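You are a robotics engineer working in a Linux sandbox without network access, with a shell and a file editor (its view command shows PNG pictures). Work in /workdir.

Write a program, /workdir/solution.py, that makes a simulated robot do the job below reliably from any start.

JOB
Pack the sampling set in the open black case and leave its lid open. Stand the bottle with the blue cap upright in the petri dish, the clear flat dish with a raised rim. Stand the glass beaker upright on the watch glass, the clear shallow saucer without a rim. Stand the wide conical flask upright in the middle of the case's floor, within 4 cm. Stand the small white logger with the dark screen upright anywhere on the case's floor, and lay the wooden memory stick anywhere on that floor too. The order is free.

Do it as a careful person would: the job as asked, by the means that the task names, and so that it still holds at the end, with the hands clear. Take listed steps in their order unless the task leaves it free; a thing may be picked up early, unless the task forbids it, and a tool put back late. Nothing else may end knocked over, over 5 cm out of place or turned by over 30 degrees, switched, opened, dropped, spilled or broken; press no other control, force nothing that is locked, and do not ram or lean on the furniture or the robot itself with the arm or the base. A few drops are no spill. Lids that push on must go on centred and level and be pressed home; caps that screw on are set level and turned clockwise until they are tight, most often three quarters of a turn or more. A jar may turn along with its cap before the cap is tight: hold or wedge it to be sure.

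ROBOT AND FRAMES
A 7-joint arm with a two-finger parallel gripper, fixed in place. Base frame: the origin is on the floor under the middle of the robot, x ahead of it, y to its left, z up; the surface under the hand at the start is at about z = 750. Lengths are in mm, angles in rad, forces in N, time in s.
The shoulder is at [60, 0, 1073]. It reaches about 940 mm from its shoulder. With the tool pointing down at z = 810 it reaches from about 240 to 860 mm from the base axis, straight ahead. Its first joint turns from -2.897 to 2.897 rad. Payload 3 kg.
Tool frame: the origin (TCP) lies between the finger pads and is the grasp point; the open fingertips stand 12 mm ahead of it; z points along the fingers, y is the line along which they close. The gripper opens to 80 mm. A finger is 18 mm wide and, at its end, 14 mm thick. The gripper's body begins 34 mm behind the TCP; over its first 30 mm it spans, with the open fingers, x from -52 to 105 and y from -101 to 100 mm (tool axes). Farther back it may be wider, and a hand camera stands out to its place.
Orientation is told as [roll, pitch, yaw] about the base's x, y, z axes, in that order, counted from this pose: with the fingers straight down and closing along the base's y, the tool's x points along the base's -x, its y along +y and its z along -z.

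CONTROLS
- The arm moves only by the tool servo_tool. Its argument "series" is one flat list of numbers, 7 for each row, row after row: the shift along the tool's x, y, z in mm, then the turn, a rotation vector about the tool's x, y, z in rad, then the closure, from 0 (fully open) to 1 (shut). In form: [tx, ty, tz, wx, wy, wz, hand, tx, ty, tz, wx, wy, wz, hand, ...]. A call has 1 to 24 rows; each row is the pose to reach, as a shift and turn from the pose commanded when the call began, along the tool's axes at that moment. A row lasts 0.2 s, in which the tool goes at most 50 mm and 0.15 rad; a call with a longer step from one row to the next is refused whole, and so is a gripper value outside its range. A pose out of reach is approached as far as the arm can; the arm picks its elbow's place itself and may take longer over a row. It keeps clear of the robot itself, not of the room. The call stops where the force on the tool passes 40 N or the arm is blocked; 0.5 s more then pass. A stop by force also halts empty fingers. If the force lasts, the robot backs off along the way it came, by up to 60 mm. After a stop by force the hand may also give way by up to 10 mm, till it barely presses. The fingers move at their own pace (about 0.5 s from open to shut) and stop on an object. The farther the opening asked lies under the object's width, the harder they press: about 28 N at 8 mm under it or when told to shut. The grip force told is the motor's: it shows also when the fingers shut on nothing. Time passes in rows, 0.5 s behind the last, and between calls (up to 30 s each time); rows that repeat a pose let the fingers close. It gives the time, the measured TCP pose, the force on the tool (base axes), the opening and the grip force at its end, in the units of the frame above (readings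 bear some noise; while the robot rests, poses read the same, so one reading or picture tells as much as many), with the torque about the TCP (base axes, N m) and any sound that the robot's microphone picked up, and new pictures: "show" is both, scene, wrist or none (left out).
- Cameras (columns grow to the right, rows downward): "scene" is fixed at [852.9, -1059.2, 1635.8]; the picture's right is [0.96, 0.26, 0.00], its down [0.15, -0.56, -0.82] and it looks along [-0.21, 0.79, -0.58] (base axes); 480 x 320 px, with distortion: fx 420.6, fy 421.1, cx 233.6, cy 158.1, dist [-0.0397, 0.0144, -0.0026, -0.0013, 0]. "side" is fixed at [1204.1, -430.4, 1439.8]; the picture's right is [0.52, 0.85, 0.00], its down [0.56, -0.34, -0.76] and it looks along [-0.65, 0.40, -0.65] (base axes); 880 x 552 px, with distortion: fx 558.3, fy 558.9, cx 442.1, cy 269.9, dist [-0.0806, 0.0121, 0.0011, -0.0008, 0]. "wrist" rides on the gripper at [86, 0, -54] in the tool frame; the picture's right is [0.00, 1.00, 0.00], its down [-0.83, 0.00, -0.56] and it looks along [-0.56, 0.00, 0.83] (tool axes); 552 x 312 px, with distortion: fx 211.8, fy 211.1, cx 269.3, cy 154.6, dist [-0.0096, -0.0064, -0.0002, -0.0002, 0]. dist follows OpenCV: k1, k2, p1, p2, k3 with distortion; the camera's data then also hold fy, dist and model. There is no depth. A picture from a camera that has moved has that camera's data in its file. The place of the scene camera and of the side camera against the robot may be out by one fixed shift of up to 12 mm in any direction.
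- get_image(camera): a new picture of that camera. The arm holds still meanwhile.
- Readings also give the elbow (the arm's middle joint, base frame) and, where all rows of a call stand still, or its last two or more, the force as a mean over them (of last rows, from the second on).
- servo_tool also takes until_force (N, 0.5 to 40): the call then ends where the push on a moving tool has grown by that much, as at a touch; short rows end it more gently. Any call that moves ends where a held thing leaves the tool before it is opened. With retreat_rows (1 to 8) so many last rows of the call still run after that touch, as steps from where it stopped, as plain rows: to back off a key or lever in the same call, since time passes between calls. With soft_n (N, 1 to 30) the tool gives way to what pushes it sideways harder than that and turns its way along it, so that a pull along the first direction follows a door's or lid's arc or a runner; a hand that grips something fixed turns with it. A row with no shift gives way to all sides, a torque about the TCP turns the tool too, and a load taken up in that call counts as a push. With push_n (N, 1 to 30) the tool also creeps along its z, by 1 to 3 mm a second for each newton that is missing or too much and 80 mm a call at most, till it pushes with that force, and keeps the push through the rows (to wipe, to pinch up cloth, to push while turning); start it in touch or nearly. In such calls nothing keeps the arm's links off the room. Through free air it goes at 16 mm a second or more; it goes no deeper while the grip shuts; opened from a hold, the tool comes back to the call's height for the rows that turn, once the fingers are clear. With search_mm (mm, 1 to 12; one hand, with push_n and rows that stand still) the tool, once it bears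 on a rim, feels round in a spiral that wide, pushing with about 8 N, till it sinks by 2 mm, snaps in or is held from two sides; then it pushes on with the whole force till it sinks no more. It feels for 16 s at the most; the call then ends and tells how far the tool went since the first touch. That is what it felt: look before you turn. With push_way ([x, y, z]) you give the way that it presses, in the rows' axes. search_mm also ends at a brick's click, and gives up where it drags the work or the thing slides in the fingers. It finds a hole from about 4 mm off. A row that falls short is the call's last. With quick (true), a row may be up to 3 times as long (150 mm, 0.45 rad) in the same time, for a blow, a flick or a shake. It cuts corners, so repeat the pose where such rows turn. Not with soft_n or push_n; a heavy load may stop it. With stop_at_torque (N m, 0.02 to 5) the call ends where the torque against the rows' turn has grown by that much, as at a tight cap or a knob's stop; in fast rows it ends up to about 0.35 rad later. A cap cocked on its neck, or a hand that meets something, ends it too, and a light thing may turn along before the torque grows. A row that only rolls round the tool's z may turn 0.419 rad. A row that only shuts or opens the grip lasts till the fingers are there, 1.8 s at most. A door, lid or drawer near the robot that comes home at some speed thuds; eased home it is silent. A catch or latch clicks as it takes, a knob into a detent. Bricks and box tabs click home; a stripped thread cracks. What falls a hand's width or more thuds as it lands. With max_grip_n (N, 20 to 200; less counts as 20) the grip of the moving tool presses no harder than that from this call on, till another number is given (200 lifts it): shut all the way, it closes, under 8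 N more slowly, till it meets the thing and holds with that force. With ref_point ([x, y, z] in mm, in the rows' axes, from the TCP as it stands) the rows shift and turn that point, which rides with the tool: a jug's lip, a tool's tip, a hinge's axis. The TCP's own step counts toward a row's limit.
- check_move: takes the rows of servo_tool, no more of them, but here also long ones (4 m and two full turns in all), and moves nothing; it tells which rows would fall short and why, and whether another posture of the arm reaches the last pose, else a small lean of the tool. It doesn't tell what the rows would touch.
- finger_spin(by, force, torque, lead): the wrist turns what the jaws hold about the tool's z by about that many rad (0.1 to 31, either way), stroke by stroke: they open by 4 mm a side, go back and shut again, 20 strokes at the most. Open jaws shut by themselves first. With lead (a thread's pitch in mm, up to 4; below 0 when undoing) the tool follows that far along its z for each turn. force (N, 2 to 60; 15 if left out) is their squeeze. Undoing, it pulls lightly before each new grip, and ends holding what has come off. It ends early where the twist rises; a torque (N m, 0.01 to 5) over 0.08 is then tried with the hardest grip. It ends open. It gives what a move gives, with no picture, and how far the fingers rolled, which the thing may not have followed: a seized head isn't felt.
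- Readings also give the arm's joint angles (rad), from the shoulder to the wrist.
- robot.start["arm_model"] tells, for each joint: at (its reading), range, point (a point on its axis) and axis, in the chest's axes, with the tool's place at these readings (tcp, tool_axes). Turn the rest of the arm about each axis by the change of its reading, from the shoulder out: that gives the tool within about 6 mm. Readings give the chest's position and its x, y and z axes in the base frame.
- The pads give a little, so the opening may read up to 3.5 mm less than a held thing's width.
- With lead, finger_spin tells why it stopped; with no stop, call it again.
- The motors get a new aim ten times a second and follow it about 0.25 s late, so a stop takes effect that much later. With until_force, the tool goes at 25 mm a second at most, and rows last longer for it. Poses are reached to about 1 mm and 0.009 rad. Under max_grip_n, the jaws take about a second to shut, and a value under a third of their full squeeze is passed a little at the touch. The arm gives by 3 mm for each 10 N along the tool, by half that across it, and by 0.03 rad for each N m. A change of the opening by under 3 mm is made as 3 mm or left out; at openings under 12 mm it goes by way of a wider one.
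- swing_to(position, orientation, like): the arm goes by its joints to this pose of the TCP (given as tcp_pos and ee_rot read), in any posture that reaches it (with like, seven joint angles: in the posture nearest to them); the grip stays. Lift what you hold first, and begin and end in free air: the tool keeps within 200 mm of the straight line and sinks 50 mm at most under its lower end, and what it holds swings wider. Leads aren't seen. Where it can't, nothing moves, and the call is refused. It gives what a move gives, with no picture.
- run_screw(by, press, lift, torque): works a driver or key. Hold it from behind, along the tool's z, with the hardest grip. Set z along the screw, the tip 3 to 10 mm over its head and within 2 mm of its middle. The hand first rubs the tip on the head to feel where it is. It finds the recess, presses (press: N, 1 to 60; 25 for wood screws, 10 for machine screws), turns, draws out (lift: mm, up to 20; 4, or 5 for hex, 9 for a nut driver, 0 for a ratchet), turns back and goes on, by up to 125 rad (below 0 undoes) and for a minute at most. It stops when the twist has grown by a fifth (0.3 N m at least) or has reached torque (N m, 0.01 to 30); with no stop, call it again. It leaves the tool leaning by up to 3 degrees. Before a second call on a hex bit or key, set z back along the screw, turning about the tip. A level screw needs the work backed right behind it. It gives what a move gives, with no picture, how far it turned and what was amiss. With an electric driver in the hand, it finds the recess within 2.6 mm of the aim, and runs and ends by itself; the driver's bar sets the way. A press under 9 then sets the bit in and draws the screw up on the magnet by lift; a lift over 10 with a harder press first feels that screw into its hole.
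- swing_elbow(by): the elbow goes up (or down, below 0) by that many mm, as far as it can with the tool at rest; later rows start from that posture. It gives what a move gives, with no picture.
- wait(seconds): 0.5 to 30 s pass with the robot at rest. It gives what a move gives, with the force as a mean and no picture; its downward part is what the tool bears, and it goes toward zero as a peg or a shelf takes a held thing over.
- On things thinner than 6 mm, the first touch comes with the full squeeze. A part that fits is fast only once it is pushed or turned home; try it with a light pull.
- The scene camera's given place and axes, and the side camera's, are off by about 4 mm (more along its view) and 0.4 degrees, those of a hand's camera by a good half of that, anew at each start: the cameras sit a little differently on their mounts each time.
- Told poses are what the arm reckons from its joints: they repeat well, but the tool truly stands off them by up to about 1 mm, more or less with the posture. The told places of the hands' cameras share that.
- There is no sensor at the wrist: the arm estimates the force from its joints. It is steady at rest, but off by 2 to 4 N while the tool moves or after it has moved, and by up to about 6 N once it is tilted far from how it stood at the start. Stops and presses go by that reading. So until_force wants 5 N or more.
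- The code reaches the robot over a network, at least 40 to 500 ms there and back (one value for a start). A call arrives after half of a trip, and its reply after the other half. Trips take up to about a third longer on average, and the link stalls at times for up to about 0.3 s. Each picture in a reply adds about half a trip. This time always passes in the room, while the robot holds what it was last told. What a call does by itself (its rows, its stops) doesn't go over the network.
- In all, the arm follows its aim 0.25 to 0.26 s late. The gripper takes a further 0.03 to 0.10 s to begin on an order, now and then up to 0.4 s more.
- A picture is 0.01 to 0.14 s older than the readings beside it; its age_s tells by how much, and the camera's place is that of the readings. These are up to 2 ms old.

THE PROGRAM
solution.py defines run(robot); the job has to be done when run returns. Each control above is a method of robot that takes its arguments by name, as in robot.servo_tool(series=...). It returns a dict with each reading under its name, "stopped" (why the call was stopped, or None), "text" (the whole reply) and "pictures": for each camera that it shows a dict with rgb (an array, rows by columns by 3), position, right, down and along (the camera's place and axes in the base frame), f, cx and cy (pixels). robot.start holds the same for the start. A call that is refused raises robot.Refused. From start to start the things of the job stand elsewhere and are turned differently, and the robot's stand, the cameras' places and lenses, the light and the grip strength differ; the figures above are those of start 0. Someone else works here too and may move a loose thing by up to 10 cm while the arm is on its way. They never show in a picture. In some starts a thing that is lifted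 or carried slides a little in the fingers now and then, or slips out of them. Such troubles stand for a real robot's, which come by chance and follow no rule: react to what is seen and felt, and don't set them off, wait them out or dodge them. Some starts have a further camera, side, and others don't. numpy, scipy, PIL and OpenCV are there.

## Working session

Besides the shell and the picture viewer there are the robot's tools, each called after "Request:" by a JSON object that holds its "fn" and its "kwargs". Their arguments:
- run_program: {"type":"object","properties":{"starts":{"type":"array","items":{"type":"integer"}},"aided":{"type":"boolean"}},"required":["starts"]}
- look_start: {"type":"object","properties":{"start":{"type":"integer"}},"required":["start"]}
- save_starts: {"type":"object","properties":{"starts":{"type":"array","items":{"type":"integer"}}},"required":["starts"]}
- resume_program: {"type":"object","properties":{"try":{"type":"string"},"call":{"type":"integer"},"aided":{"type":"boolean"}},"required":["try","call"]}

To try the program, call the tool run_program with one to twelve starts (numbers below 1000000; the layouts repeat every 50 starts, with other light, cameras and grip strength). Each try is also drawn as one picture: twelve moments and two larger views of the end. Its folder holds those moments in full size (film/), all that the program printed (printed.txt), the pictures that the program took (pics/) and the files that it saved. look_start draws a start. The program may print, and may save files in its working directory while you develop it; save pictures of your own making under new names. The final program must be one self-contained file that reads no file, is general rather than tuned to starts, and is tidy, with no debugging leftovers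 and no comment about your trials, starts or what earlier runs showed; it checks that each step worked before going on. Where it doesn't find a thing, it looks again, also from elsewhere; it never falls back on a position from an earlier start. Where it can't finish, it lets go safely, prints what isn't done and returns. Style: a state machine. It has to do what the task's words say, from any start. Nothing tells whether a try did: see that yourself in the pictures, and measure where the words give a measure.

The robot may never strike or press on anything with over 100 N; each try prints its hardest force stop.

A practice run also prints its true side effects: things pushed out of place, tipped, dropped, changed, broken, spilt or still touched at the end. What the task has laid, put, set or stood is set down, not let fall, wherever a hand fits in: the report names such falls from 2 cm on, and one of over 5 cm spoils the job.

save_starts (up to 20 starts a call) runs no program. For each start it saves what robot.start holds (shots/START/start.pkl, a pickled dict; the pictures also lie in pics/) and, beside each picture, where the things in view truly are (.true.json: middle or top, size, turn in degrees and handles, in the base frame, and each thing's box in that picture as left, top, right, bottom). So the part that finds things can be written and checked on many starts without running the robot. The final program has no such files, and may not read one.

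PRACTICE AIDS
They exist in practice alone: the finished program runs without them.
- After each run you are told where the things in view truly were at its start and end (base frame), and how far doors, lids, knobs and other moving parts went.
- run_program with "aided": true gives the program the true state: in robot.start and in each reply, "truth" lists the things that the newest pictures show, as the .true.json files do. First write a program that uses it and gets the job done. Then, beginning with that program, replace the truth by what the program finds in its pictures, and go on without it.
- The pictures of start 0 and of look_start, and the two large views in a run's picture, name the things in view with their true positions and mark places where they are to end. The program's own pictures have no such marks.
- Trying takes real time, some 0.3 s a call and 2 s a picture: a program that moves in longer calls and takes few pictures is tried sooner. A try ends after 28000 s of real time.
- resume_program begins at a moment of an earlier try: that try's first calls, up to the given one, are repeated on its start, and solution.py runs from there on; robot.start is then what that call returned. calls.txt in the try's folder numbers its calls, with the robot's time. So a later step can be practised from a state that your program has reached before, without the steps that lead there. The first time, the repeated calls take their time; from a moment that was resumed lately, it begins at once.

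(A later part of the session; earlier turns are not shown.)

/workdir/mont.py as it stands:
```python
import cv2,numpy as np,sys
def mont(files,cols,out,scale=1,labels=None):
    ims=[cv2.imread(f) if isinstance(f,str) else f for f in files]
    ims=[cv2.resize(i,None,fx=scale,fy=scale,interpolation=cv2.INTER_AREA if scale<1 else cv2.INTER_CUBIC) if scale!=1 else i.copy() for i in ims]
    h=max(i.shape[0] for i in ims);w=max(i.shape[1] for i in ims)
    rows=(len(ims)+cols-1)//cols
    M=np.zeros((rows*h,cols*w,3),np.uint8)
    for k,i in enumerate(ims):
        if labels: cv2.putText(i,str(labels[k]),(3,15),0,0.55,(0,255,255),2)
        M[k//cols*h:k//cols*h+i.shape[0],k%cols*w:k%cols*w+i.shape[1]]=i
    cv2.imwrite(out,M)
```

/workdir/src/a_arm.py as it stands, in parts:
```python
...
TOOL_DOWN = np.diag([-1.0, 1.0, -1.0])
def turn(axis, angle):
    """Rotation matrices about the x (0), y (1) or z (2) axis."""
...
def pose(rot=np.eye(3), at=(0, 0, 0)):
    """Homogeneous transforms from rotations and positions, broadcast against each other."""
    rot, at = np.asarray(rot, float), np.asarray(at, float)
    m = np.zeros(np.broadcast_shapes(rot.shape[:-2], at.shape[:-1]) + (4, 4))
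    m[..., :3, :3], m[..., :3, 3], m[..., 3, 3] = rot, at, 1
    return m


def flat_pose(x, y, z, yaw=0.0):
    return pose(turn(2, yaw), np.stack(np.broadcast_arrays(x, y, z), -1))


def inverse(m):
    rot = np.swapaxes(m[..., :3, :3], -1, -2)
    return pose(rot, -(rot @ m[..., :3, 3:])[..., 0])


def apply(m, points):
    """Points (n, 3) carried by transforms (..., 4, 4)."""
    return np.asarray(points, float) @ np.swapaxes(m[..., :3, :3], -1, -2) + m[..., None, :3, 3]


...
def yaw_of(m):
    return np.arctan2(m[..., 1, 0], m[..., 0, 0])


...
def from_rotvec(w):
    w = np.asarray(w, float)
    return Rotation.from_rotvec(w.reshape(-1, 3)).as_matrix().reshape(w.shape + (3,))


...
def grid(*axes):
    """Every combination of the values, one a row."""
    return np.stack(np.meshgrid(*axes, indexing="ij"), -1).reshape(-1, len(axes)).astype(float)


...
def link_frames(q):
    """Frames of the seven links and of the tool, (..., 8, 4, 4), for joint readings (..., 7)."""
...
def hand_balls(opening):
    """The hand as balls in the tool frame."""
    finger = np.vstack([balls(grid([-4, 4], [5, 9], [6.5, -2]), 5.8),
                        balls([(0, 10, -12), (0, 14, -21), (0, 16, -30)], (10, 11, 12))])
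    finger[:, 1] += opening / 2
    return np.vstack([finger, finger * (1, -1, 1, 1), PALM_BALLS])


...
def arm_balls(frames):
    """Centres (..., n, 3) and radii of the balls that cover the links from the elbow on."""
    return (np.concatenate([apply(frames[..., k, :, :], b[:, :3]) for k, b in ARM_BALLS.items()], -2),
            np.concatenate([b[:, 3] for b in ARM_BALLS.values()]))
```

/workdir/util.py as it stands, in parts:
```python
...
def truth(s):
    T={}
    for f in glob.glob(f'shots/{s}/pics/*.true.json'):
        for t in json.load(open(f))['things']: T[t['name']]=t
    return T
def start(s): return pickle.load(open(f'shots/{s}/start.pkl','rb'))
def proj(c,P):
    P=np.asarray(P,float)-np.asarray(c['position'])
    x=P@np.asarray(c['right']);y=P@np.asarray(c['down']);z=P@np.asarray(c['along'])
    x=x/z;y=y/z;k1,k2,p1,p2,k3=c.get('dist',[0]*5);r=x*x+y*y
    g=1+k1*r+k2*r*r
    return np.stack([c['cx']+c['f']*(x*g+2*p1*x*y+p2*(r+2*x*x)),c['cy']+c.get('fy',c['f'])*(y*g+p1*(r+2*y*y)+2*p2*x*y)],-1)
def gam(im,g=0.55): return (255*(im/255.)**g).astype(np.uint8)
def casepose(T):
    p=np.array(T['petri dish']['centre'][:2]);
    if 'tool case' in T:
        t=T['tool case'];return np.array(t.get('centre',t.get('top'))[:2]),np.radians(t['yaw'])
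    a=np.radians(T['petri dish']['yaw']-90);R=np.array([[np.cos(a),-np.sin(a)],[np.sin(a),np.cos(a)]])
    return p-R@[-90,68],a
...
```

View /workdir/v/a.png

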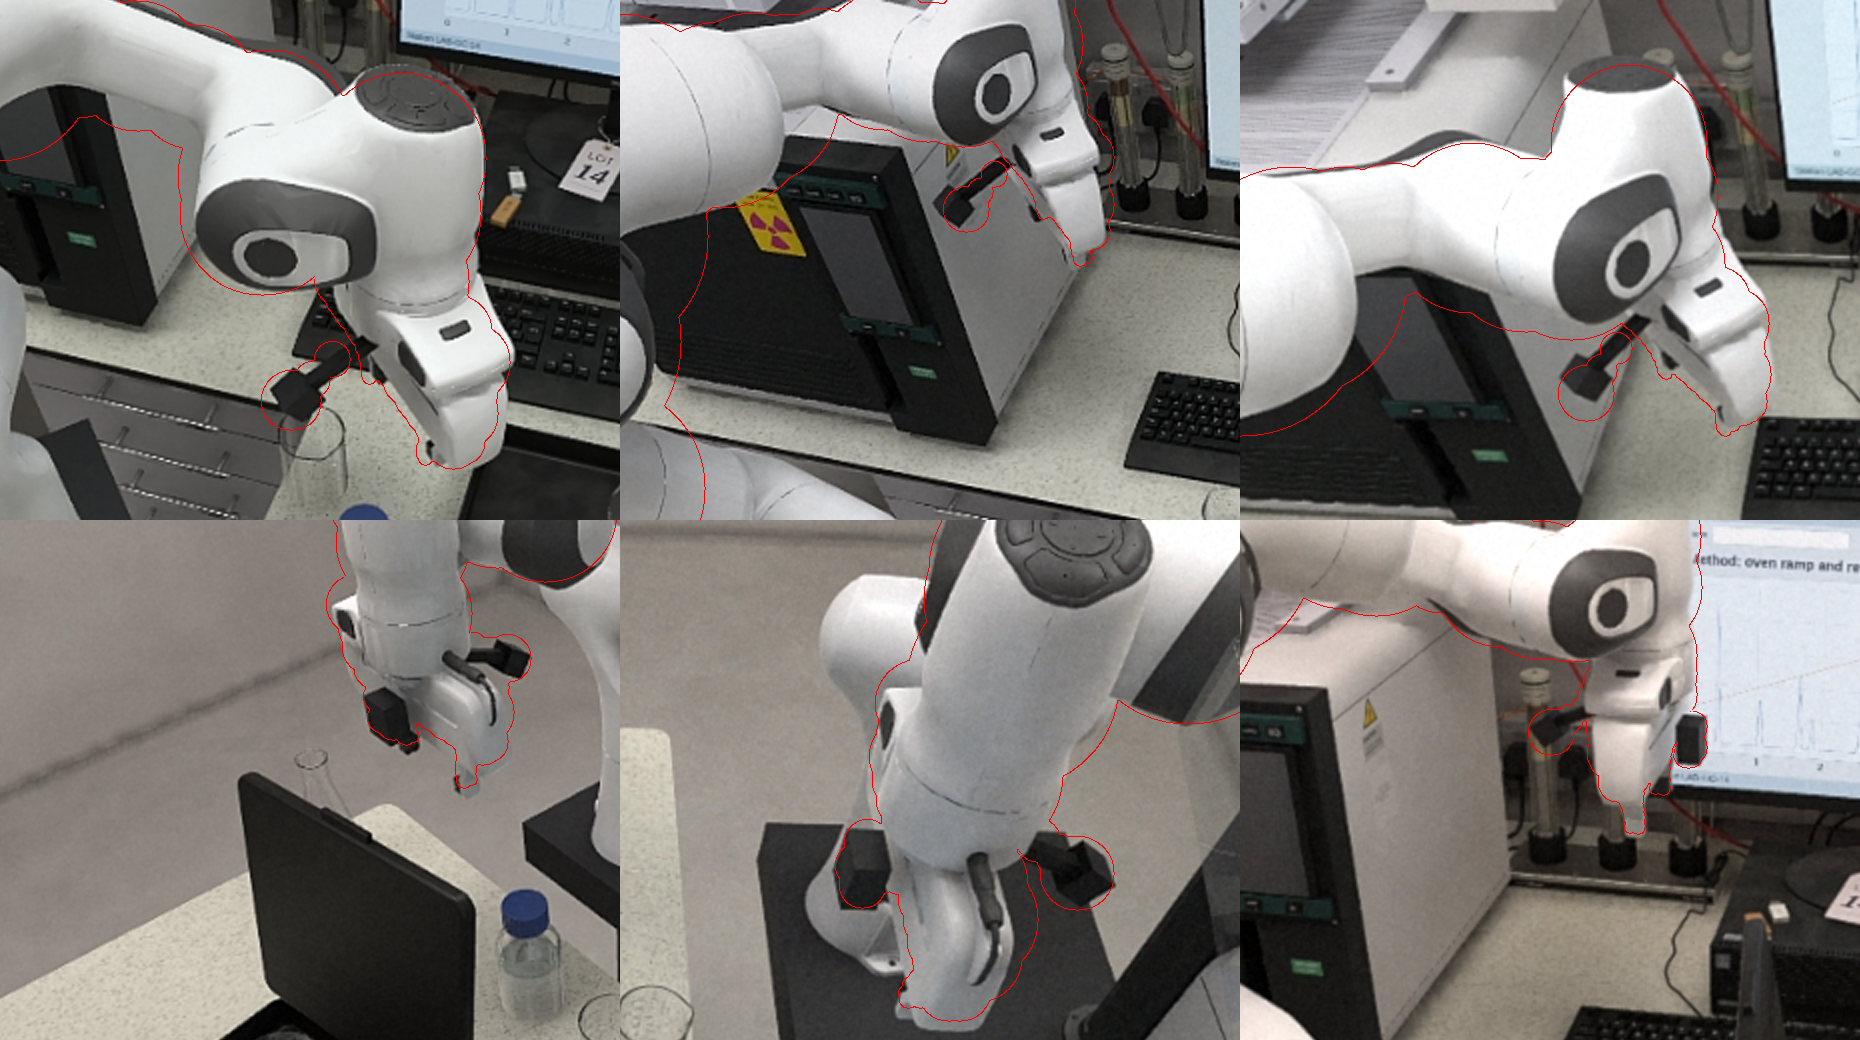

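```bash
cd /workdir; cat > t2.py <<'E'
from util import *
exec(open('src/a_arm.py').read())
np.set_printoptions(suppress=True,linewidth=200)
ims=[]
for s in list(range(10))+[50,51]:
    d=start(s);p=d['pictures']['wrist']
    M=pose(Rotation.from_euler('xyz',d['ee_rot']).as_matrix()@TOOL_DOWN,d['tcp_pos'])
    C=inverse(M)@pose(np.array([p['right'],p['down'],p['along']]).T,p['position'])
    print(s,C[:3,3].round(1),C[:3,2].round(4),C[:3,0].round(4),p['f'],p['cx'],p['cy'],p['dist'][:2],p['rgb'].shape,d['pictures']['scene']['rgb'].shape,d['pictures']['side']['rgb'].shape)
    im=cv2.resize(gam(p['rgb'][190:290,130:410,::-1],.7),None,fx=2.2,fy=2.2,interpolation=cv2.INTER_CUBIC)
    for P in grid([-9,9],[-40,40,54,-54],[12,-6]):
        u=(proj(p,apply(M,P[None]))[0]-[130,190]+.5)*2.2-.5;cv2.circle(im,(int(u[0]*16),int(u[1]*16)),24,(0,0,255),-1,cv2.LINE_AA,4)
    ims.append(im)
mont(ims,3,'v/a.png')
E
python3 t2.py
```

```text
0 [ 86.2   0.1 -54.7] [-0.5622  0.002   0.827 ] [ 0.0007  1.     -0.002 ] 211.8 269.3 154.6 [-0.0096 -0.0064] (312, 552, 3) (320, 480, 3) (552, 880, 3)
1 [ 85.8  -1.1 -55.3] [-0.5618 -0.0002  0.8273] [-0.0007  1.     -0.0003] 211.8 269.3 154.6 [-0.0096 -0.0064] (312, 552, 3) (320, 480, 3) (552, 880, 3)
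2 [ 86.5   0.4 -55.1] [-0.5631 -0.0002  0.8263] [0.0001 1.     0.0004] 211.8 269.3 154.6 [-0.0096 -0.0064] (312, 552, 3) (320, 480, 3) (552, 880, 3)
3 [ 86.5   0.5 -55.1] [-0.5625  0.0005  0.8269] [0.0014 1.     0.0004] 211.8 269.3 154.6 [-0.0096 -0.0064] (312, 552, 3) (320, 480, 3) (552, 880, 3)
4 [ 84.8   0.9 -55. ] [-0.5612 -0.0014  0.8278] [-0.0008  1.      0.0012] 211.8 269.3 154.6 [-0.0096 -0.0064] (312, 552, 3) (320, 480, 3) (552, 880, 3)
5 [ 85.7  -1.4 -55.1] [-0.5615 -0.0004  0.8275] [0.0001 1.     0.0004] 211.8 269.3 154.6 [-0.0096 -0.0064] (312, 552, 3) (320, 480, 3) (552, 880, 3)
6 [ 86.8  -0.8 -55.2] [-0.5627 -0.001   0.8266] [-0.001   1.      0.0006] 211.8 269.3 154.6 [-0.0096 -0.0064] (312, 552, 3) (320, 480, 3) (552, 880, 3)
7 [ 86.6  -0.3 -54.9] [-0.561   0.0005  0.8279] [-0.0002  1.     -0.0008] 211.8 269.3 154.6 [-0.0096 -0.0064] (312, 552, 3) (320, 480, 3) (552, 880, 3)
8 [ 85.5  -1.1 -55.2] [-0.5603  0.0007  0.8282] [-0.0002  1.     -0.0009] 211.8 269.3 154.6 [-0.0096 -0.0064] (312, 552, 3) (320, 480, 3) (552, 880, 3)
9 [ 84.9   0.7 -55.1] [-0.5639  0.0028  0.8258] [ 0.0013  1.     -0.0025] 211.8 269.3 154.6 [-0.0096 -0.0064] (312, 552, 3) (320, 480, 3) (552, 880, 3)
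50 [ 86.    1.3 -55.3] [-0.5623  0.0012  0.8269] [ 0.0003  1.     -0.0011] 211.8 269.3 154.6 [-0.0096 -0.0064] (312, 552, 3) (320, 480, 3) (552, 880, 3)
51 [ 85.7   1.  -55.1] [-0.5621 -0.0007  0.827 ] [-0.0004  1.      0.0007] 211.8 269.3 154.6 [-0.0096 -0.0064] (312, 552, 3) (320, 480, 3) (552, 880, 3)
```

View /workdir/v/a.png

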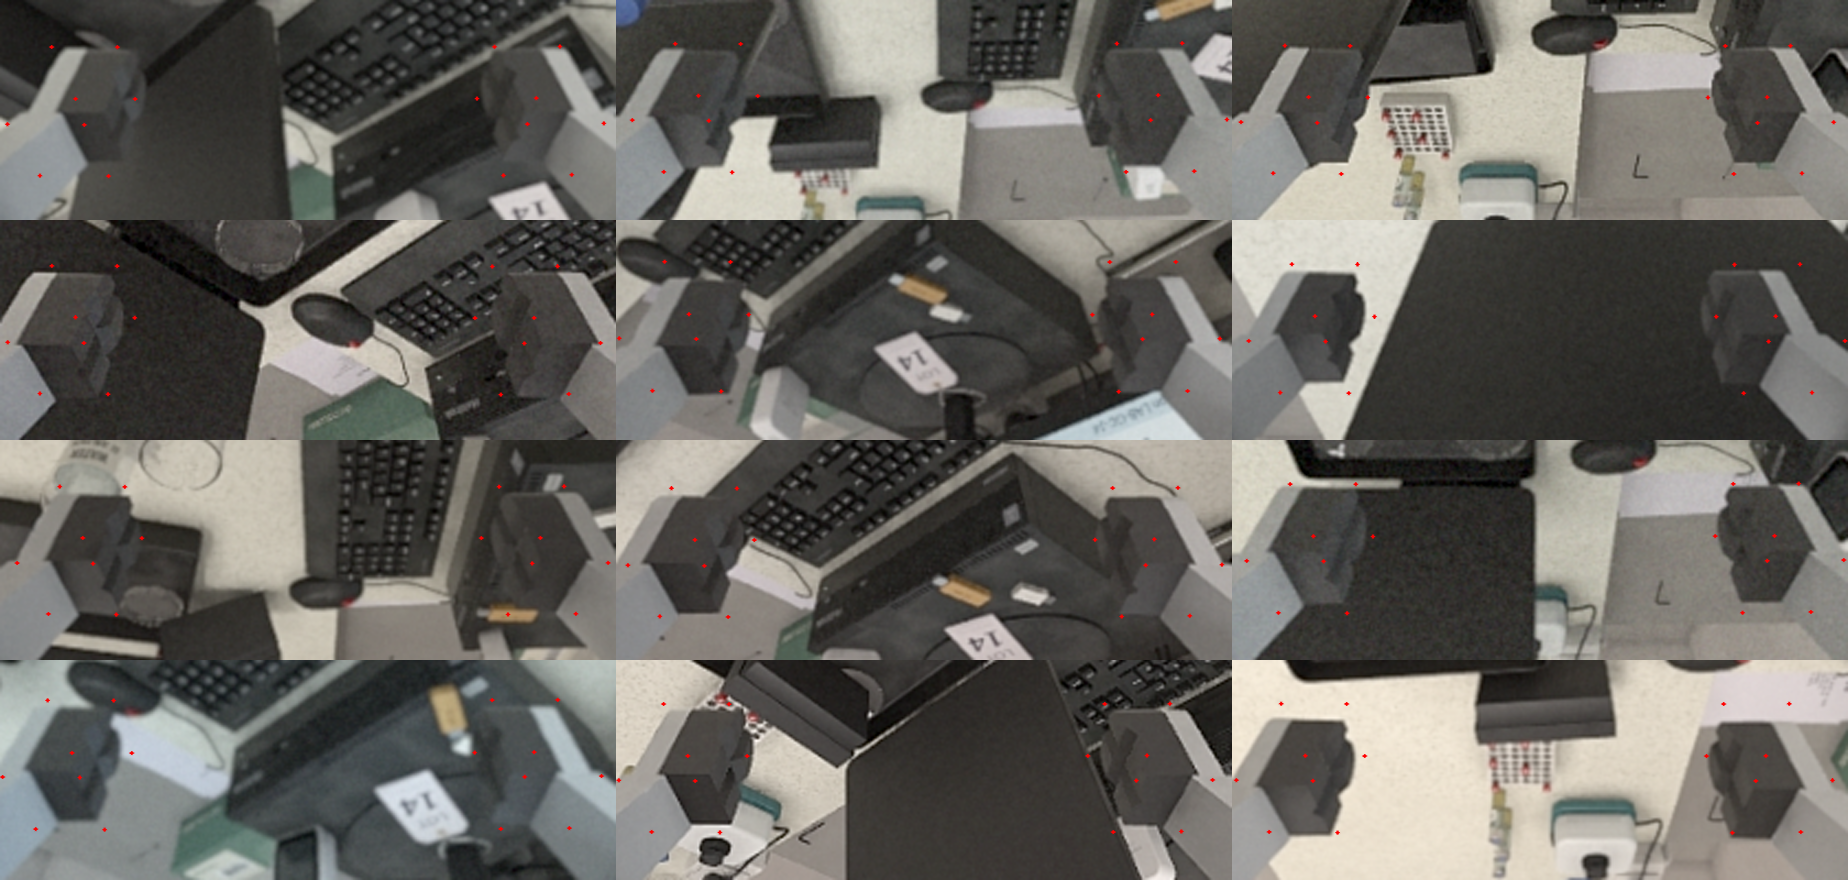

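```bash
cd /workdir; cat > src/b_shapes.py <<'E'


# ---------------------------------------------------------------- solids

class Block:
    """A box between two corners, given in some frame."""

    def __init__(self, low, high, frame=np.eye(4)):
        low, high = np.array(low, float), np.array(high, float)
        self.half = (high - low) / 2
        self.frame = frame @ pose(at=(low + high) / 2)

    def placed(self, frame):
        return Block(-self.half, self.half, frame @ self.frame)

    def local(self, points):
        return (points - self.frame[:3, 3]) @ self.frame[:3, :3]

    def distance(self, points):
        p = self.local(points)
        a, b, c = (np.abs(p[..., k]) - self.half[k] for k in range(3))
        outside = np.sqrt(np.maximum(a, 0) ** 2 + np.maximum(b, 0) ** 2 + np.maximum(c, 0) ** 2)
        return outside + np.minimum(np.maximum(np.maximum(a, b), c), 0)

    def hides(self, eye, points):
        """Whether the block lies between the eye and each point."""
        a = self.local(eye)
        way = self.local(points) - a
        way = np.where(np.abs(way) < 1e-6, 1e-6, way)
        near, far = (-self.half - a) / way, (self.half - a) / way
        enter, leave = np.minimum(near, far).max(-1), np.maximum(near, far).min(-1)
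        return (enter < leave) & (leave > 0) & (enter < 1)


class Cone(Block):
    """A round solid about a frame's z, from one height and radius to another."""

    def __init__(self, z0, z1, r0, r1, frame=np.eye(4)):
        wide = max(r0, r1)
        super().__init__((-wide, -wide, z0), (wide, wide, z1), frame)
        self.radii = r0, r1

    def placed(self, frame):
        return Cone(-self.half[2], self.half[2], *self.radii, frame @ self.frame)

    def distance(self, points):
        p = self.local(points)
        slope = (self.radii[1] - self.radii[0]) / (2 * self.half[2])
        radius = np.mean(self.radii) + slope * np.clip(p[..., 2], -self.half[2], self.half[2])
        a = (np.hypot(p[..., 0], p[..., 1]) - radius) / np.hypot(1, slope)
        b = np.abs(p[..., 2]) - self.half[2]
        return np.hypot(np.maximum(a, 0), np.maximum(b, 0)) + np.minimum(np.maximum(a, b), 0)

    def hides(self, eye, points):
        share = np.linspace(0, 1, 60)[:, None, None]
        return self.distance(eye + share * (points - eye)).min(0) < 0


def placed(solids, frame):
    return [s.placed(frame) for s in solids]


def clearance(centres, radii, solids, cap=40.0):
    """The least gap, up to cap, between each set of balls (..., n, 3) and the solids."""
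    gap = np.full(centres.shape[:-2], cap)
    if not centres.size:
        return gap
    middle = centres.mean(-2)
    spread = (np.linalg.norm(centres - middle[..., None, :], axis=-1) + radii).max(-1)
    for solid in solids:
        near = solid.distance(middle) - spread < gap
        if near.any():
            gap[near] = np.minimum(gap[near], (solid.distance(centres[near]) - radii).min(-1))
    return gap


def ring(radius, z, count=48):
    angle = np.arange(count) * 2 * np.pi / count
    return np.column_stack([radius * np.cos(angle), radius * np.sin(angle), np.full(count, float(z))])


def segment(a, b, count):
    return np.linspace(np.array(a, float), np.array(b, float), count)


# ---------------------------------------------------------------- sizes of the furniture and the case

BENCH_Z = 750.0
BENCH = Block((-2000, -2000, -100), (2000, 2000, 0), pose(at=(0, 0, BENCH_Z)))

# The workstation's frame lies on the bench at the computer's front left corner, y towards the wall.
COMPUTER_TOP = 96.0
COMPUTER = Block((0, 0, 0), (338, 298, COMPUTER_TOP))
KEYBOARD = Block((-160, -202, 0), (300, -22, 22))
MONITOR = Block((-150, 0, 0), (480, 50, 385), pose(turn(0, -0.06), (0, 198, 180)))
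ANALYSER = Block((-1100, -240, 0), (-350, 420, 460))
WORKSTATION = [
    COMPUTER, MONITOR, ANALYSER,
    Block((-160, -202, 0), (385, -22, 38)),
    Block((140, 215, 0), (205, 280, 300)),
    Block((-1100, -240, 460), (-300, 420, 900)),
    Block((-400, -20, 440), (-100, 420, 900)),
    Block((-400, 250, 0), (1200, 500, 1000)),
    Block((455, -560, 0), (1200, -140, 45)),
    Block((640, -560, 0), (1200, -140, 130)),
]

# The case's frame lies on the bench under its middle, y towards the hinge.
FLOOR_Z = 4.0
CASE_BODY = Block((-145, -125, 0), (145, 125, 40))
CASE_WALLS = [Block((-145, -125, 0), (145, -119, 40)), Block((-145, 119, 0), (145, 125, 40)),
              Block((-145, -125, 0), (-139, 125, 40)), Block((139, -125, 0), (145, 125, 40))]
CASE_FLOOR = Block((-145, -125, -20), (145, 125, FLOOR_Z))
HINGE = pose(turn(0, np.radians(-100)), (0, 125, 58))
LID = Block((-145, -250, -18), (145, 0, 0), HINGE)
LID_CATCH = Block((-40, -262, -18), (40, -250, 0), HINGE)
E
cat > src/c_view.py <<'E'


# ---------------------------------------------------------------- pictures

CAMERA_MOUNT = pose(np.array([[0, -0.827, -0.562], [1, 0, 0], [0, -0.562, 0.827]]), (86, 0, -55))


def blur(image, sigma):
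    return cv2.GaussianBlur(image, (0, 0), sigma)


class View:
    """One picture with its camera, and the parts of it that the robot itself doesn't cover."""

    def __init__(self, picture, joints, opening, on_wrist):
        self.on_wrist = on_wrist
        self.told = self.frame = pose(np.array([picture[k] for k in ("right", "down", "along")]).T,
                                      picture["position"])
        self.focal = np.array([picture["f"], picture.get("fy", picture["f"])])
        self.centre = np.array([picture["cx"], picture["cy"]])
        self.dist = np.array(picture.get("dist", np.zeros(5)), float)
        self.rgb = np.asarray(picture["rgb"], np.float32)
        self.free = self.unmasked(link_frames(joints), opening)
        grey = self.rgb.mean(2)
        light = (grey > np.percentile(grey, 80)) & (grey < 250) & (self.free > 0)
        self.white = np.median(self.rgb[light], 0) if light.sum() > 50 else np.full(3, 200.0)
        self.white *= max(1.0, 150 / self.white.mean())
        self.grey = grey / self.white.mean()

    @property
    def eye(self):
        return self.frame[:3, 3]

    def unmasked(self, frames, opening):
        hand = hand_balls(opening)[:-3]
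        centres, radii = apply(frames[7], hand[:, :3]), hand[:, 3] + 1.5
        if not self.on_wrist:
            arm, arm_radii = arm_balls(frames)
            trunk = np.vstack([segment(SHOULDER - 330 * UP, SHOULDER, 6), segment(SHOULDER, frames[2, :3, 3], 5)])
            centres = np.vstack([centres, arm, trunk])
            radii = np.concatenate([radii, arm_radii, np.full(len(trunk), 95.0)])
        free = np.ones(self.rgb.shape[:2], np.float32)
        depth = (centres - self.eye) @ self.frame[:3, 2]
        for pixel, radius, z in zip(self.project(centres), radii, depth):
            if z > 25 and pixel[0] > -5000:
                cv2.circle(free, tuple(int(v) for v in np.round(pixel)), int(radius * self.focal[0] / z + 1), 0, -1)
        free[:2], free[-2:], free[:, :2], free[:, -2:] = 0, 0, 0, 0
        return free

    def project(self, points):
        """Pixels of the points; those well outside the lens's field land far off the picture."""
        p = (points - self.eye) @ self.frame[:3, :3]
        depth = np.maximum(p[..., 2], 1e-3)
        x, y = p[..., 0] / depth, p[..., 1] / depth
        r = x * x + y * y
        k1, k2, p1, p2, k3 = self.dist
        gain = 1 + r * (k1 + r * (k2 + r * k3))
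        bent = np.stack([x * gain + 2 * p1 * x * y + p2 * (r + 2 * x * x),
                         y * gain + 2 * p2 * x * y + p1 * (r + 2 * y * y)], -1)
        return np.where((r < 3)[..., None], self.centre + self.focal * bent, -1e4)

    def on_level(self, pixels, z):
        """Where the pixels' rays meet the level z."""
        matrix = np.array([[self.focal[0], 0, self.centre[0]], [0, self.focal[1], self.centre[1]], [0, 0, 1]])
        flat = cv2.undistortPoints(np.asarray(pixels, float).reshape(-1, 1, 2), matrix, self.dist)[:, 0]
        rays = np.column_stack([flat, np.ones(len(flat))]) @ self.frame[:3, :3].T
        return self.eye + rays * ((z - self.eye[2]) / np.minimum(rays[:, 2], -1e-3))[:, None]

    @staticmethod
    def read(image, pixels):
        """The image's values at the pixels (..., 2), zero outside."""
        flat = pixels.reshape(-1, 2).astype(np.float32)
        spare = -len(flat) % 512
        rows = np.vstack([flat, np.zeros((spare, 2), np.float32)]).reshape(-1, 512, 2)
        values = cv2.remap(image, rows, None, cv2.INTER_LINEAR).reshape((-1,) + image.shape[2:])
        return values[:len(flat)].reshape(pixels.shape[:-1] + image.shape[2:])

    def sees(self, points, solids=(), pixels=None):
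        """Which points lie in the picture, behind neither the robot nor one of the solids."""
        seen = self.read(self.free, self.project(points) if pixels is None else pixels) > 0.99
        for solid in solids:
            if seen.any():
                seen[seen] = ~solid.hides(self.eye, points[seen])
        return seen

    def darkness(self):
        return np.clip((0.62 - blur(self.grey, 0.8)) / 0.3, 0, 1)


class Chart:
    """A level grid of cells round a point, on which pictures are laid flat."""

    def __init__(self, middle, reach, cell):
        self.cell = cell
        steps = np.arange(-round(reach / cell), round(reach / cell) + 1) * cell
        self.xy = np.stack(np.meshgrid(middle[0] + steps, middle[1] + steps), -1)
        self.shape = self.xy.shape[:2]

    def points(self, z):
        return np.dstack([self.xy, np.full(self.shape, z)])

    def lay(self, view, image, z, solids=()):
        """The image as it falls on the level z, and the cells that the view sees."""
        points = self.points(z)
        pixels = view.project(points)
        return view.read(image, pixels), view.sees(points, solids, pixels).astype(np.float32)

    def gather(self, layer, offsets):
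        """For each cell, the sum of the layer at these offsets from it."""
        steps = np.round(np.asarray(offsets)[:, :2] / self.cell).astype(int)
        pad = np.abs(steps).max()
        wide, total = np.pad(layer, pad), np.zeros(self.shape, np.float32)
        for x, y in steps + pad:
            total += wide[y:y + self.shape[0], x:x + self.shape[1]]
        return total

    def peak(self, score):
        at = np.unravel_index(np.argmax(score), self.shape)
        return self.xy[at], float(score[at])


def search_pattern(views, pattern, chart, allowed=True):
    """The level pose at which a pattern of (points, weight) on the bench best matches the dark parts."""
    layers = {}
    maps = [view.darkness() - 0.5 for view in views]
    for z in {p[2] for points, _ in pattern for p in points}:
        laid = [chart.lay(view, image, BENCH_Z + z) for view, image in zip(views, maps)]
        layers[z] = sum(value * seen for value, seen in laid) / (sum(seen for _, seen in laid) + 0.5)
    best = (-np.inf, None)
    for yaw in np.radians(np.arange(0, 360, 5)):
        score = 0
        for points, weight in pattern:
            turned = points @ turn(2, yaw).T
            for z in set(points[:, 2]):
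                score = score + chart.gather(layers[z], turned[points[:, 2] == z]) * weight / len(points)
        (x, y), value = chart.peak(np.where(allowed, score, -np.inf))
        if value > best[0]:
            best = (value, flat_pose(x, y, BENCH_Z, yaw))
    return best


# ---------------------------------------------------------------- fitting outlines to pictures

def block_edges(block, eye, inset=0.0, spacing=12.0, outline=True, skip_axis=None):
    """Points on a block's edges that face the eye: places, directions, and ways out of the block."""
    local_eye = block.local(eye)
    found = [np.zeros((0, 9))]
    for axis in {0, 1, 2} - {skip_axis}:
        i, j = (axis + 1) % 3, (axis + 2) % 3
        length = block.half[axis] - inset
        for si, sj in grid([-1, 1], [-1, 1]):
            facing = int(si * local_eye[i] > block.half[i]) + int(sj * local_eye[j] > block.half[j])
            if length > 0 and (facing == 1 or (facing == 2 and not outline)):
                rows = np.zeros((int(2 * length / spacing) + 2, 9))
                rows[:, axis], rows[:, 3 + axis] = np.linspace(-length, length, len(rows)), 1
                rows[:, [i, j]], rows[:, [6 + i, 6 + j]] = (si * block.half[i], sj * block.half[j]), (si, sj)
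                found.append(rows)
    rows = np.vstack(found)
    rot = block.frame[:3, :3]
    return apply(block.frame, rows[:, :3]), rows[:, 3:6] @ rot.T, rows[:, 6:] @ rot.T


def ring_edges(frame, radius, z, count=48):
    out = ring(1, 0, count) @ frame[:3, :3].T
    return apply(frame, ring(radius, z, count)), np.cross(frame[:3, 2], out), out


def joined(*edges):
    return tuple(np.vstack(part) for part in zip(*edges))


class Match:
    """For points on a model's edges, the pixels across each edge at which the picture shows it."""

    def __init__(self, view, edges, image, response, reach, solids=()):
        points, along, out = edges
        self.expected = len(points)
        seen = view.sees(points + 0.5 * out, solids)
        points, along, out = points[seen], along[seen], out[seen]
        pixels = view.project(points)
        tangent = view.project(points + along) - pixels
        tangent /= np.linalg.norm(tangent, axis=1, keepdims=True) + 1e-9
        normal = tangent[:, ::-1] * (1, -1)
        normal *= np.where(((view.project(points + out) - pixels) * normal).sum(1) < 0, -1, 1)[:, None]
        steps = np.arange(-2 * reach - 6, 2 * reach + 7) / 2
        across = pixels[:, None] + steps[:, None] * normal[:, None]
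        profile = np.mean([view.read(image, across + k * tangent[:, None]) for k in (-1.5, 0, 1.5)], 0)
        strength = response(profile) * (view.read(view.free, across) > 0.99)
        strength = (strength * (1 - 0.4 * (steps / reach) ** 2))[:, 5:-5]
        rows, best = np.arange(len(points)), np.argmax(strength[:, 1:-1], 1) + 1
        left, top, right = (strength[rows, best + k] for k in (-1, 0, 1))
        shift = steps[5:-5][best] + 0.25 * np.clip((left - right) / np.minimum(left - 2 * top + right, -1e-6), -1, 1)
        self.view, self.points, self.normal = view, points, normal
        self.target = pixels + shift[:, None] * normal
        self.weight = np.clip(top, 0, 1) * (top >= np.maximum(left, right))

    def misses(self, change=np.eye(4)):
        """Pixels by which the points, once moved by the change, lie off what was seen."""
        return ((self.view.project(apply(change, self.points)) - self.target) * self.normal).sum(1)


def slid(profile, k):
    return np.roll(profile, -k, 1)


def step_up(scale):
    """Response to an edge where the image rises on the way out of the model."""
    return lambda p: (slid(p, 2) + slid(p, 3) - slid(p, -2) - slid(p, -3)) / (2 * scale)


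def any_step(scale):
    return lambda p: np.abs(step_up(scale)(p))


def line(scale):
    """Response to a thin line that is brighter than both its sides."""
    return lambda p: (p - np.maximum(slid(p, 4), slid(p, -4))) / scale


def robust_step(misses, weight, spreads, soft):
    """The parameter step that makes misses(step) small, with outliers played down."""
    spreads = np.asarray(spreads, float)
    base = misses(np.zeros(len(spreads)))
    jac = np.column_stack([(misses(1e-3 * row) - base) / 1e-3 for row in np.diag(spreads)])
    step = np.zeros(len(spreads))
    for k in range(6):
        w = weight / (1 + ((base + jac @ step) / (soft * (3 if k < 2 else 1))) ** 2)
        step = -np.linalg.solve(jac.T @ (jac * w[:, None]) + np.eye(len(step)), jac.T @ (w * base))
    return step * spreads


def nudge(frame, step):
    """The change that shifts a frame by step[:3] and turns it about its origin by step[3:]."""
    rot = from_rotvec(step[3:])
    return pose(rot, frame[:3, 3] + step[:3] - rot @ frame[:3, 3])


LEVEL = (20, 20, 0, 0, 0, 0.2)
SLIDE = (20, 20, 0, 0, 0, 0)


def fit(frame, views, matcher, freedom, reaches):
    """Fit a model's frame to the views; also the share of its seen edge points that then agree."""
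    free = np.flatnonzero(freedom)
    for reach in reaches:
        matches = [m for view in views for m in matcher(view, frame, reach)]
        weight = np.concatenate([m.weight for m in matches] + [[]])
        if weight.sum() < 3:
            return frame, 0.0

        def change(step):
            return nudge(frame, np.bincount(free, step, 6))

        def misses(step):
            return np.concatenate([m.misses(change(step)) for m in matches])

        step = robust_step(misses, weight, np.array(freedom)[free], max(0.6, reach / 5))
        agreed = (weight * (np.abs(misses(step)) < 1.2)).sum() / (len(weight) + 10)
        frame = change(step) @ frame
    return frame, float(agreed)
E
cat > src/d_find.py <<'E'


# ---------------------------------------------------------------- finding the workstation and the case

def rectangle(x0, y0, x1, y1, z, count=8):
    corners = [(x0, y0, z), (x1, y0, z), (x1, y1, z), (x0, y1, z), (x0, y0, z)]
    return np.vstack([segment(a, b, count + 1)[:-1] for a, b in zip(corners, corners[1:])])


def lid_points(xs, lengths):
    points = apply(HINGE, grid(xs, -np.array(lengths), [-9]))
    points[:, 2] = np.round(points[:, 2])
    return points


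WORKSTATION_PATTERN = [
    (np.vstack([rectangle(-148, -190, 288, -34, 20), segment((-100, -112, 20), (250, -112, 20), 8)]), 1.0),
    (grid([15, 90, 170, 250, 323], [15, 70, 130], [90]), 0.7),
    (np.vstack([segment((-175, -200, 0), (-175, 100, 0), 8), segment((-160, -220, 0), (150, -220, 0), 8),
                segment((-160, 5, 0), (-40, 5, 0), 4)]), -1.0),
    (grid([-290, -230], [-230, -120, 0, 120], [0]), -0.5),
]
CASE_PATTERN = [
    (np.vstack([rectangle(-133, -113, 133, 113, 20), grid([-60, 60], [-50, 30], [20])]), 1.0),
    (lid_points([-130, -60, 60, 130], [60, 150, 235]), 0.8),
    (np.vstack([segment((-170, 100, 20), (-170, -130, 20), 8), segment((-150, -150, 20), (150, -150, 20), 9),
                segment((170, 100, 20), (170, -130, 20), 8)]), -1.0),
    (np.vstack([lid_points([-170, 170], [60, 150, 235]), lid_points([-120, -60, 0, 60, 120], [280])]), -0.4),
]


def dark_outline(blocks, others=(), inset=15.0):
    """A matcher for the outlines of dark blocks against the light bench."""
    def matcher(view, frame, reach):
        solids = placed(blocks, frame)
        edges = joined(*(block_edges(b, view.eye, inset, skip_axis=2) for b in solids))
        return [Match(view, edges, view.grey, step_up(0.3), reach, solids + list(others))]
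    return matcher


def find_workstation(views):
    chart = Chart((450, 0), 950, 12)
    _, frame = search_pattern(views, WORKSTATION_PATTERN, chart)
    return fit(frame, views, dark_outline([KEYBOARD, COMPUTER]), LEVEL, (10, 6, 4))


def find_case(views, workstation):
    chart = Chart((450, 0), 900, 10)
    cells = chart.points(BENCH_Z + 10)
    allowed = np.min([s.distance(cells) for s in placed([KEYBOARD, COMPUTER, ANALYSER], workstation)], 0) > 110
    _, frame = search_pattern(views, CASE_PATTERN, chart, allowed & (np.hypot(cells[..., 0], cells[..., 1]) < 950))
    return fit(frame, views, dark_outline([CASE_BODY, LID]), LEVEL, (10, 6, 4))
E
cat > build.py <<'E'
import glob,sys
def source(): return ''.join(open(f).read() for f in sorted(glob.glob('/workdir/src/*.py')))
if __name__=='__main__':
    s=source()
    for extra in sys.argv[1:]: s+='\n\n'+open(extra).read()
    open('/workdir/solution.py','w').write(s)
E
cat > lib.py <<'E'
import build,time,sys,os
from util import *
exec(compile(build.source(),'all','exec'))
np.set_printoptions(suppress=True,linewidth=200,precision=2)
def sviews(s,cams=('scene','side','wrist')):
    d=start(s);return [View(d['pictures'][c],np.array(d['joint angles']),d['opening'],c=='wrist') for c in cams]
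def wrap(a): return (a+np.pi)%(2*np.pi)-np.pi
def truecase(s):
    c,a=casepose(truth(s));return flat_pose(c[0],c[1],750,a)
E
cat > t3.py <<'E'
from lib import *
cams=sys.argv[1].split(',')
out={}
for s in range(60):
    V=sviews(s,cams);t=time.time()
    W,a=find_workstation(V);C,b=find_case(V,W);T=truecase(s)
    yaw=np.round(np.degrees(yaw_of(W))/45)*45
    o=inverse(flat_pose(*W[:3,3],np.radians(yaw)))[:2,3]+[360,582]
    out[s]=W
    print(s,'W',round(np.degrees(yaw_of(W))-yaw,1),yaw,o.round(),round(a,2),'C',(C[:2,3]-T[:2,3]).round(),round(np.degrees(wrap(yaw_of(C)-yaw_of(T))),1),round(b,2),round(time.time()-t,1))
pickle.dump(out,open('ws_'+sys.argv[1]+'.pkl','wb'))
E
export OMP_NUM_THREADS=1; python3 t3.py scene,side,wrist > v/o1.txt & python3 t3.py scene,wrist > v/o2.txt; wait; paste v/o1.txt v/o2.txt | column -t -s $'\t'
```

```text
Traceback (most recent call last):
  File "/workdir/t3.py", line 6, in <module>
    W,a=find_workstation(V);C,b=find_case(V,W);T=truecase(s)
                                ~~~~~~~~~^^^^^
  File "all", line 613, in find_case
  File "all", line 547, in fit
  File "all", line 598, in matcher
  File "all", line 488, in __init__
  File "all", line 376, in read
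cv2.error: OpenCV(4.12.0) /io/opencv/modules/imgproc/src/imgwarp.cpp:1703: error: (-215:Assertion failed) !_map1.empty() in function 'remap'

Traceback (most recent call last):
  File "/workdir/t3.py", line 6, in <module>
    W,a=find_workstation(V);C,b=find_case(V,W);T=truecase(s)
                                ~~~~~~~~~^^^^^
  File "all", line 613, in find_case
  File "all", line 547, in fit
  File "all", line 598, in matcher
  File "all", line 488, in __init__
  File "all", line 376, in read
cv2.error: OpenCV(4.12.0) /io/opencv/modules/imgproc/src/imgwarp.cpp:1703: error: (-215:Assertion failed) !_map1.empty() in function 'remap'

bash: column: command not found
```

```bash
cd /workdir; sed -i 's/spare = -len(flat) % 512/spare = 512 - len(flat) % 512/' src/c_view.py; export OMP_NUM_THREADS=1; python3 t3.py scene,side,wrist > v/o1.txt & python3 t3.py scene,wrist > v/o2.txt; wait; paste v/o1.txt v/o2.txt | tr -s ' '
```

```text
0 W 1.6 -45.0 [ -2. -97.] 0.3 C [2. 1.] 0.2 0.41 0.3	0 W 2.4 -45.0 [ 14. -96.] 0.27 C [4. 2.] 0.5 0.37 0.2
1 W 1.8 0.0 [-7. 8.] 0.41 C [5. 9.] -0.0 0.38 0.3	1 W 1.5 0.0 [-4. 8.] 0.46 C [-2. 14.] 0.5 0.47 0.2
2 W 1.6 0.0 [ 46. -44.] 0.47 C [3. 1.] 0.4 0.5 0.2	2 W 1.2 0.0 [ 48. -45.] 0.59 C [-10. 23.] 85.6 0.14 0.2
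3 W 2.5 -45.0 [ 40. -46.] 0.34 C [ 4. -8.] 0.1 0.48 0.3	3 W 1.6 -45.0 [ 44. -46.] 0.33 C [ 4. -8.] 0.4 0.58 0.2
4 W 1.5 -45.0 [ 52. -43.] 0.47 C [-6. 3.] 0.5 0.61 0.2	4 W 1.5 -45.0 [ 48. -44.] 0.47 C [-6. 1.] 1.0 0.55 0.2
5 W 2.7 0.0 [ 6. 10.] 0.31 C [5. 4.] -1.0 0.36 0.3	5 W 1.8 0.0 [12. 11.] 0.45 C [-12. 7.] 2.1 0.46 0.2
6 W 2.3 0.0 [-57. 55.] 0.33 C [ 18. -17.] 89.8 0.19 0.3	6 W 1.9 0.0 [-58. 54.] 0.39 C [ 19. -25.] 89.8 0.16 0.2
7 W 1.9 -45.0 [ 43. -46.] 0.38 C [9. 4.] -0.4 0.52 0.2	7 W 1.7 -45.0 [ 42. -44.] 0.4 C [ 6. -1.] 1.4 0.47 0.2
8 W 1.8 0.0 [1. 5.] 0.34 C [-2. 2.] -0.5 0.43 0.3	8 W 1.7 0.0 [2. 5.] 0.4 C [-2. 2.] -0.5 0.62 0.2
9 W 2.2 -45.0 [ 43. -42.] 0.39 C [ 1. -5.] 0.2 0.51 0.3	9 W 1.3 -45.0 [ 46. -44.] 0.5 C [-3. -1.] -0.7 0.62 0.2
10 W 2.7 -45.0 [ -6. -39.] 0.38 C [ 3. -4.] -0.2 0.53 0.3	10 W 2.8 -45.0 [ -6. -38.] 0.37 C [ 1. -3.] 0.2 0.51 0.2
11 W 1.6 -45.0 [ -5. -38.] 0.39 C [-1. -3.] -0.3 0.37 0.3	11 W 1.9 -45.0 [ -5. -39.] 0.38 C [-14. -13.] -0.9 0.48 0.2
12 W 1.5 0.0 [ -3. -99.] 0.52 C [1. 5.] 0.3 0.5 0.3	12 W 1.4 0.0 [ -1. -98.] 0.56 C [1. 4.] 0.6 0.46 0.2
13 W 2.1 0.0 [-52. -45.] 0.42 C [-1. 5.] 0.7 0.43 0.2	13 W 2.8 0.0 [-54. -40.] 0.41 C [-6. 2.] -0.6 0.59 0.2
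14 W 2.1 0.0 [-45. -46.] 0.35 C [-5. 1.] 0.3 0.33 0.2	14 W 1.7 0.0 [-45. -40.] 0.39 C [-3. 0.] 0.6 0.45 0.2
15 W 1.4 -45.0 [ -2. -94.] 0.38 C [-6. 2.] 0.6 0.3 0.3	15 W 1.3 -45.0 [ -2. -94.] 0.45 C [1. 3.] 0.1 0.48 0.2
16 W 12.8 45.0 [ 80. 1149.] 0.1 C [-408. 855.] 87.0 0.13 0.3	16 W 1.9 -45.0 [ -6. -44.] 0.48 C [4. 1.] -1.0 0.44 0.2
17 W 1.9 0.0 [-6. 3.] 0.35 C [4. 3.] 0.1 0.43 0.2	17 W 18.3 45.0 [-43. 936.] 0.05 C [-155. 630.] 90.8 0.2 0.2
18 W -6.7 -0.0 [10. 34.] 0.14 C [ 2. -1.] 1.0 0.42 0.2	18 W -7.8 -0.0 [16. 34.] 0.14 C [ 1. -2.] 0.6 0.57 0.2
19 W 1.9 -45.0 [ 8. -86.] 0.39 C [-13. 4.] -0.1 0.42 0.2	19 W 1.1 -45.0 [-10. -87.] 0.38 C [-18. 2.] -0.2 0.49 0.2
20 W 1.9 0.0 [ 44. -36.] 0.38 C [2. 1.] 0.7 0.39 0.2	20 W 1.7 0.0 [ 45. -35.] 0.44 C [-1. -6.] 1.7 0.52 0.2
21 W 1.4 -45.0 [ 47. -96.] 0.54 C [ 1. -1.] 0.1 0.45 0.2	21 W 1.4 -45.0 [ 45. -96.] 0.56 C [ 1. -2.] -1.2 0.5 0.2
22 W 1.8 0.0 [-58. 58.] 0.3 C [3. 1.] 1.1 0.43 0.2	22 W 1.6 0.0 [-54. 59.] 0.4 C [2. 2.] 1.1 0.38 0.2
23 W 1.6 0.0 [ 43. -46.] 0.33 C [3. 2.] -0.8 0.62 0.2	23 W 1.5 0.0 [ 45. -46.] 0.33 C [2. 1.] -0.7 0.59 0.2
24 W 2.8 -90.0 [ 45. -102.] 0.26 C [10. -2.] -0.6 0.48 0.2	24 W 2.0 -90.0 [ 42. -94.] 0.36 C [13. -4.] -0.7 0.57 0.2
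25 W 1.3 0.0 [2. 3.] 0.34 C [-4. 7.] 0.2 0.37 0.2	25 W 1.7 0.0 [10. 4.] 0.29 C [-22. 3.] -73.6 0.13 0.2
26 W 2.0 -45.0 [-3. 4.] 0.35 C [4. 2.] 0.4 0.41 0.3	26 W 3.0 -45.0 [-7. 10.] 0.39 C [3. 1.] 0.2 0.55 0.2
27 W 2.4 -45.0 [-51. -48.] 0.36 C [4. 6.] 0.5 0.49 0.3	27 W 3.4 -45.0 [-54. -45.] 0.35 C [3. 5.] -1.8 0.37 0.2
28 W 2.9 -45.0 [ 18. -82.] 0.36 C [-18. 6.] 1.1 0.44 0.3	28 W 2.1 -45.0 [ -8. -82.] 0.38 C [-1. -1.] 0.3 0.28 0.2
29 W 2.6 -45.0 [ 36. -50.] 0.34 C [ 9. -8.] 0.3 0.34 0.2	29 W 2.4 -45.0 [ 35. -49.] 0.31 C [ 9. -9.] 0.4 0.41 0.2
30 W 1.3 0.0 [-41. -41.] 0.37 C [-13. 1.] -0.1 0.36 0.3	30 W 1.4 0.0 [-42. -44.] 0.37 C [-8. -1.] 1.9 0.45 0.2
31 W 1.9 0.0 [ 47. -48.] 0.41 C [ 1. -0.] 0.0 0.43 0.2	31 W 11.7 90.0 [ 300. 1207.] 0.11 C [-83. 339.] 98.9 0.13 0.2
32 W 1.9 -90.0 [ 46. -44.] 0.38 C [-4. -2.] -0.4 0.49 0.2	32 W 1.9 -90.0 [ 44. -43.] 0.42 C [-4. -1.] -0.3 0.47 0.2
33 W 2.1 -45.0 [-55. -41.] 0.38 C [-21. 15.] -89.6 0.18 0.3	33 W 1.9 -45.0 [-56. -41.] 0.37 C [-8. 6.] -88.8 0.14 0.2
34 W 1.8 -45.0 [46. 2.] 0.39 C [0. 5.] -0.4 0.5 0.2	34 W 1.3 -45.0 [46. 0.] 0.46 C [2. 4.] -0.3 0.57 0.2
35 W 1.5 0.0 [ -9. -85.] 0.37 C [ 2. -3.] -2.4 0.33 0.2	35 W 1.6 0.0 [ 3. -85.] 0.46 C [ 0. -2.] -1.8 0.36 0.2
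36 W 2.0 -45.0 [ 51. -91.] 0.46 C [-5. -2.] -0.7 0.45 0.3	36 W 1.3 -45.0 [ 47. -94.] 0.46 C [ 8. 19.] 88.1 0.2 0.2
37 W 1.9 0.0 [4. 0.] 0.44 C [-1. -0.] -1.7 0.48 0.3	37 W 2.2 0.0 [2. 2.] 0.46 C [ 0. -0.] -1.8 0.52 0.2
38 W 2.0 0.0 [-4. 10.] 0.41 C [ 2. -3.] -0.6 0.54 0.2	38 W 1.3 0.0 [-1. 7.] 0.42 C [ 2. -2.] -0.7 0.57 0.2
39 W 2.5 -45.0 [ -9. -45.] 0.33 C [11. 4.] -0.6 0.3 0.2	39 W 1.1 -45.0 [-12. -43.] 0.3 C [ 5. -13.] 1.0 0.49 0.2
40 W 2.3 0.0 [ 5. -93.] 0.45 C [-6. 1.] -0.0 0.5 0.2	40 W -2.3 90.0 [ 235. 1149.] 0.15 C [-229. 337.] 87.9 0.2 0.2
41 W 1.1 0.0 [ -2. -96.] 0.45 C [ 3. -3.] -0.9 0.35 0.3	41 W 2.4 0.0 [ 11. -88.] 0.47 C [-7. -5.] 0.8 0.44 0.2
42 W 1.5 0.0 [ -3. -97.] 0.57 C [ 0. -1.] -0.4 0.51 0.2	42 W 1.5 0.0 [ -3. -96.] 0.57 C [-0. -3.] 0.2 0.55 0.2
43 W 1.5 -45.0 [ 37. -88.] 0.27 C [ 3. -9.] 2.0 0.29 0.3	43 W 1.4 -45.0 [ 29. -93.] 0.35 C [ 5. -18.] -0.8 0.44 0.2
44 W 2.5 -45.0 [-11. -38.] 0.25 C [-12. -1.] 0.3 0.38 0.2	44 W 1.5 -45.0 [-12. -45.] 0.33 C [-14. 1.] 0.3 0.45 0.2
45 W 1.5 0.0 [ 6. -95.] 0.45 C [-16. -29.] -93.6 0.16 0.3	45 W 2.3 0.0 [ 9. -95.] 0.46 C [-11. -34.] -92.7 0.2 0.2
46 W 2.6 0.0 [-49. 61.] 0.35 C [-5. 1.] 0.1 0.38 0.3	46 W 3.0 0.0 [-52. 60.] 0.36 C [-2. 4.] -0.6 0.37 0.2
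47 W -13.7 135.0 [ 596. 1240.] 0.07 C [-466. -248.] 77.4 0.35 0.2	47 W 11.1 90.0 [ 41. 1186.] 0.08 C [-482. -269.] -10.8 0.47 0.2
48 W 1.7 0.0 [-46. -44.] 0.32 C [-9. -4.] 0.5 0.49 0.3	48 W 2.3 0.0 [-42. -38.] 0.35 C [-12. -4.] -0.6 0.46 0.2
49 W 1.9 -45.0 [ 42. -91.] 0.41 C [ 4. -2.] 1.7 0.27 0.2	49 W 2.3 -45.0 [ 54. -89.] 0.47 C [-5. 0.] 1.2 0.49 0.2
50 W 1.9 -45.0 [-10. -96.] 0.32 C [ 0. -2.] 0.6 0.34 0.2	50 W 1.7 -45.0 [ 20. -95.] 0.5 C [-8. 5.] 0.1 0.36 0.2
51 W 1.9 0.0 [-0. 6.] 0.4 C [-3. -3.] 0.9 0.4 0.2	51 W 1.2 0.0 [-2. 3.] 0.49 C [-3. -0.] 1.9 0.45 0.2
52 W 2.5 0.0 [ 51. -41.] 0.36 C [-2. -2.] -0.2 0.4 0.2	52 W 0.1 0.0 [ 46. -50.] 0.37 C [-1. -5.] -0.5 0.51 0.2
53 W 1.7 -45.0 [ 43. -41.] 0.31 C [-1. -4.] 0.1 0.43 0.2	53 W 1.5 -45.0 [ 44. -40.] 0.4 C [-1. -4.] 0.2 0.51 0.2
54 W 1.7 -45.0 [ 41. -48.] 0.49 C [ 4. -3.] 0.2 0.47 0.2	54 W 1.7 -45.0 [ 42. -48.] 0.52 C [4. 1.] -0.9 0.5 0.2
55 W 1.9 0.0 [12. 10.] 0.45 C [-13. -9.] -0.9 0.33 0.2	55 W 2.0 0.0 [14. 4.] 0.48 C [-12. -6.] -2.8 0.42 0.2
56 W 1.7 0.0 [-48. 51.] 0.35 C [-12. 4.] 0.7 0.33 0.2	56 W 1.7 0.0 [-55. 52.] 0.33 C [-5. 4.] 0.8 0.61 0.2
57 W 1.5 -45.0 [ 38. -52.] 0.24 C [10. -3.] 0.1 0.43 0.2	57 W 3.9 -45.0 [ 46. -49.] 0.27 C [ 6. -5.] -0.4 0.59 0.2
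58 W 1.2 0.0 [-14. 8.] 0.37 C [4. 2.] -1.1 0.44 0.2	58 W 1.3 0.0 [-15. 8.] 0.44 C [4. 1.] -1.2 0.41 0.2
59 W 1.4 -45.0 [ 57. -43.] 0.38 C [-2. -2.] -0.9 0.39 0.2	59 W 1.6 -45.0 [ 59. -44.] 0.47 C [0. 2.] -2.2 0.33 0.2
```

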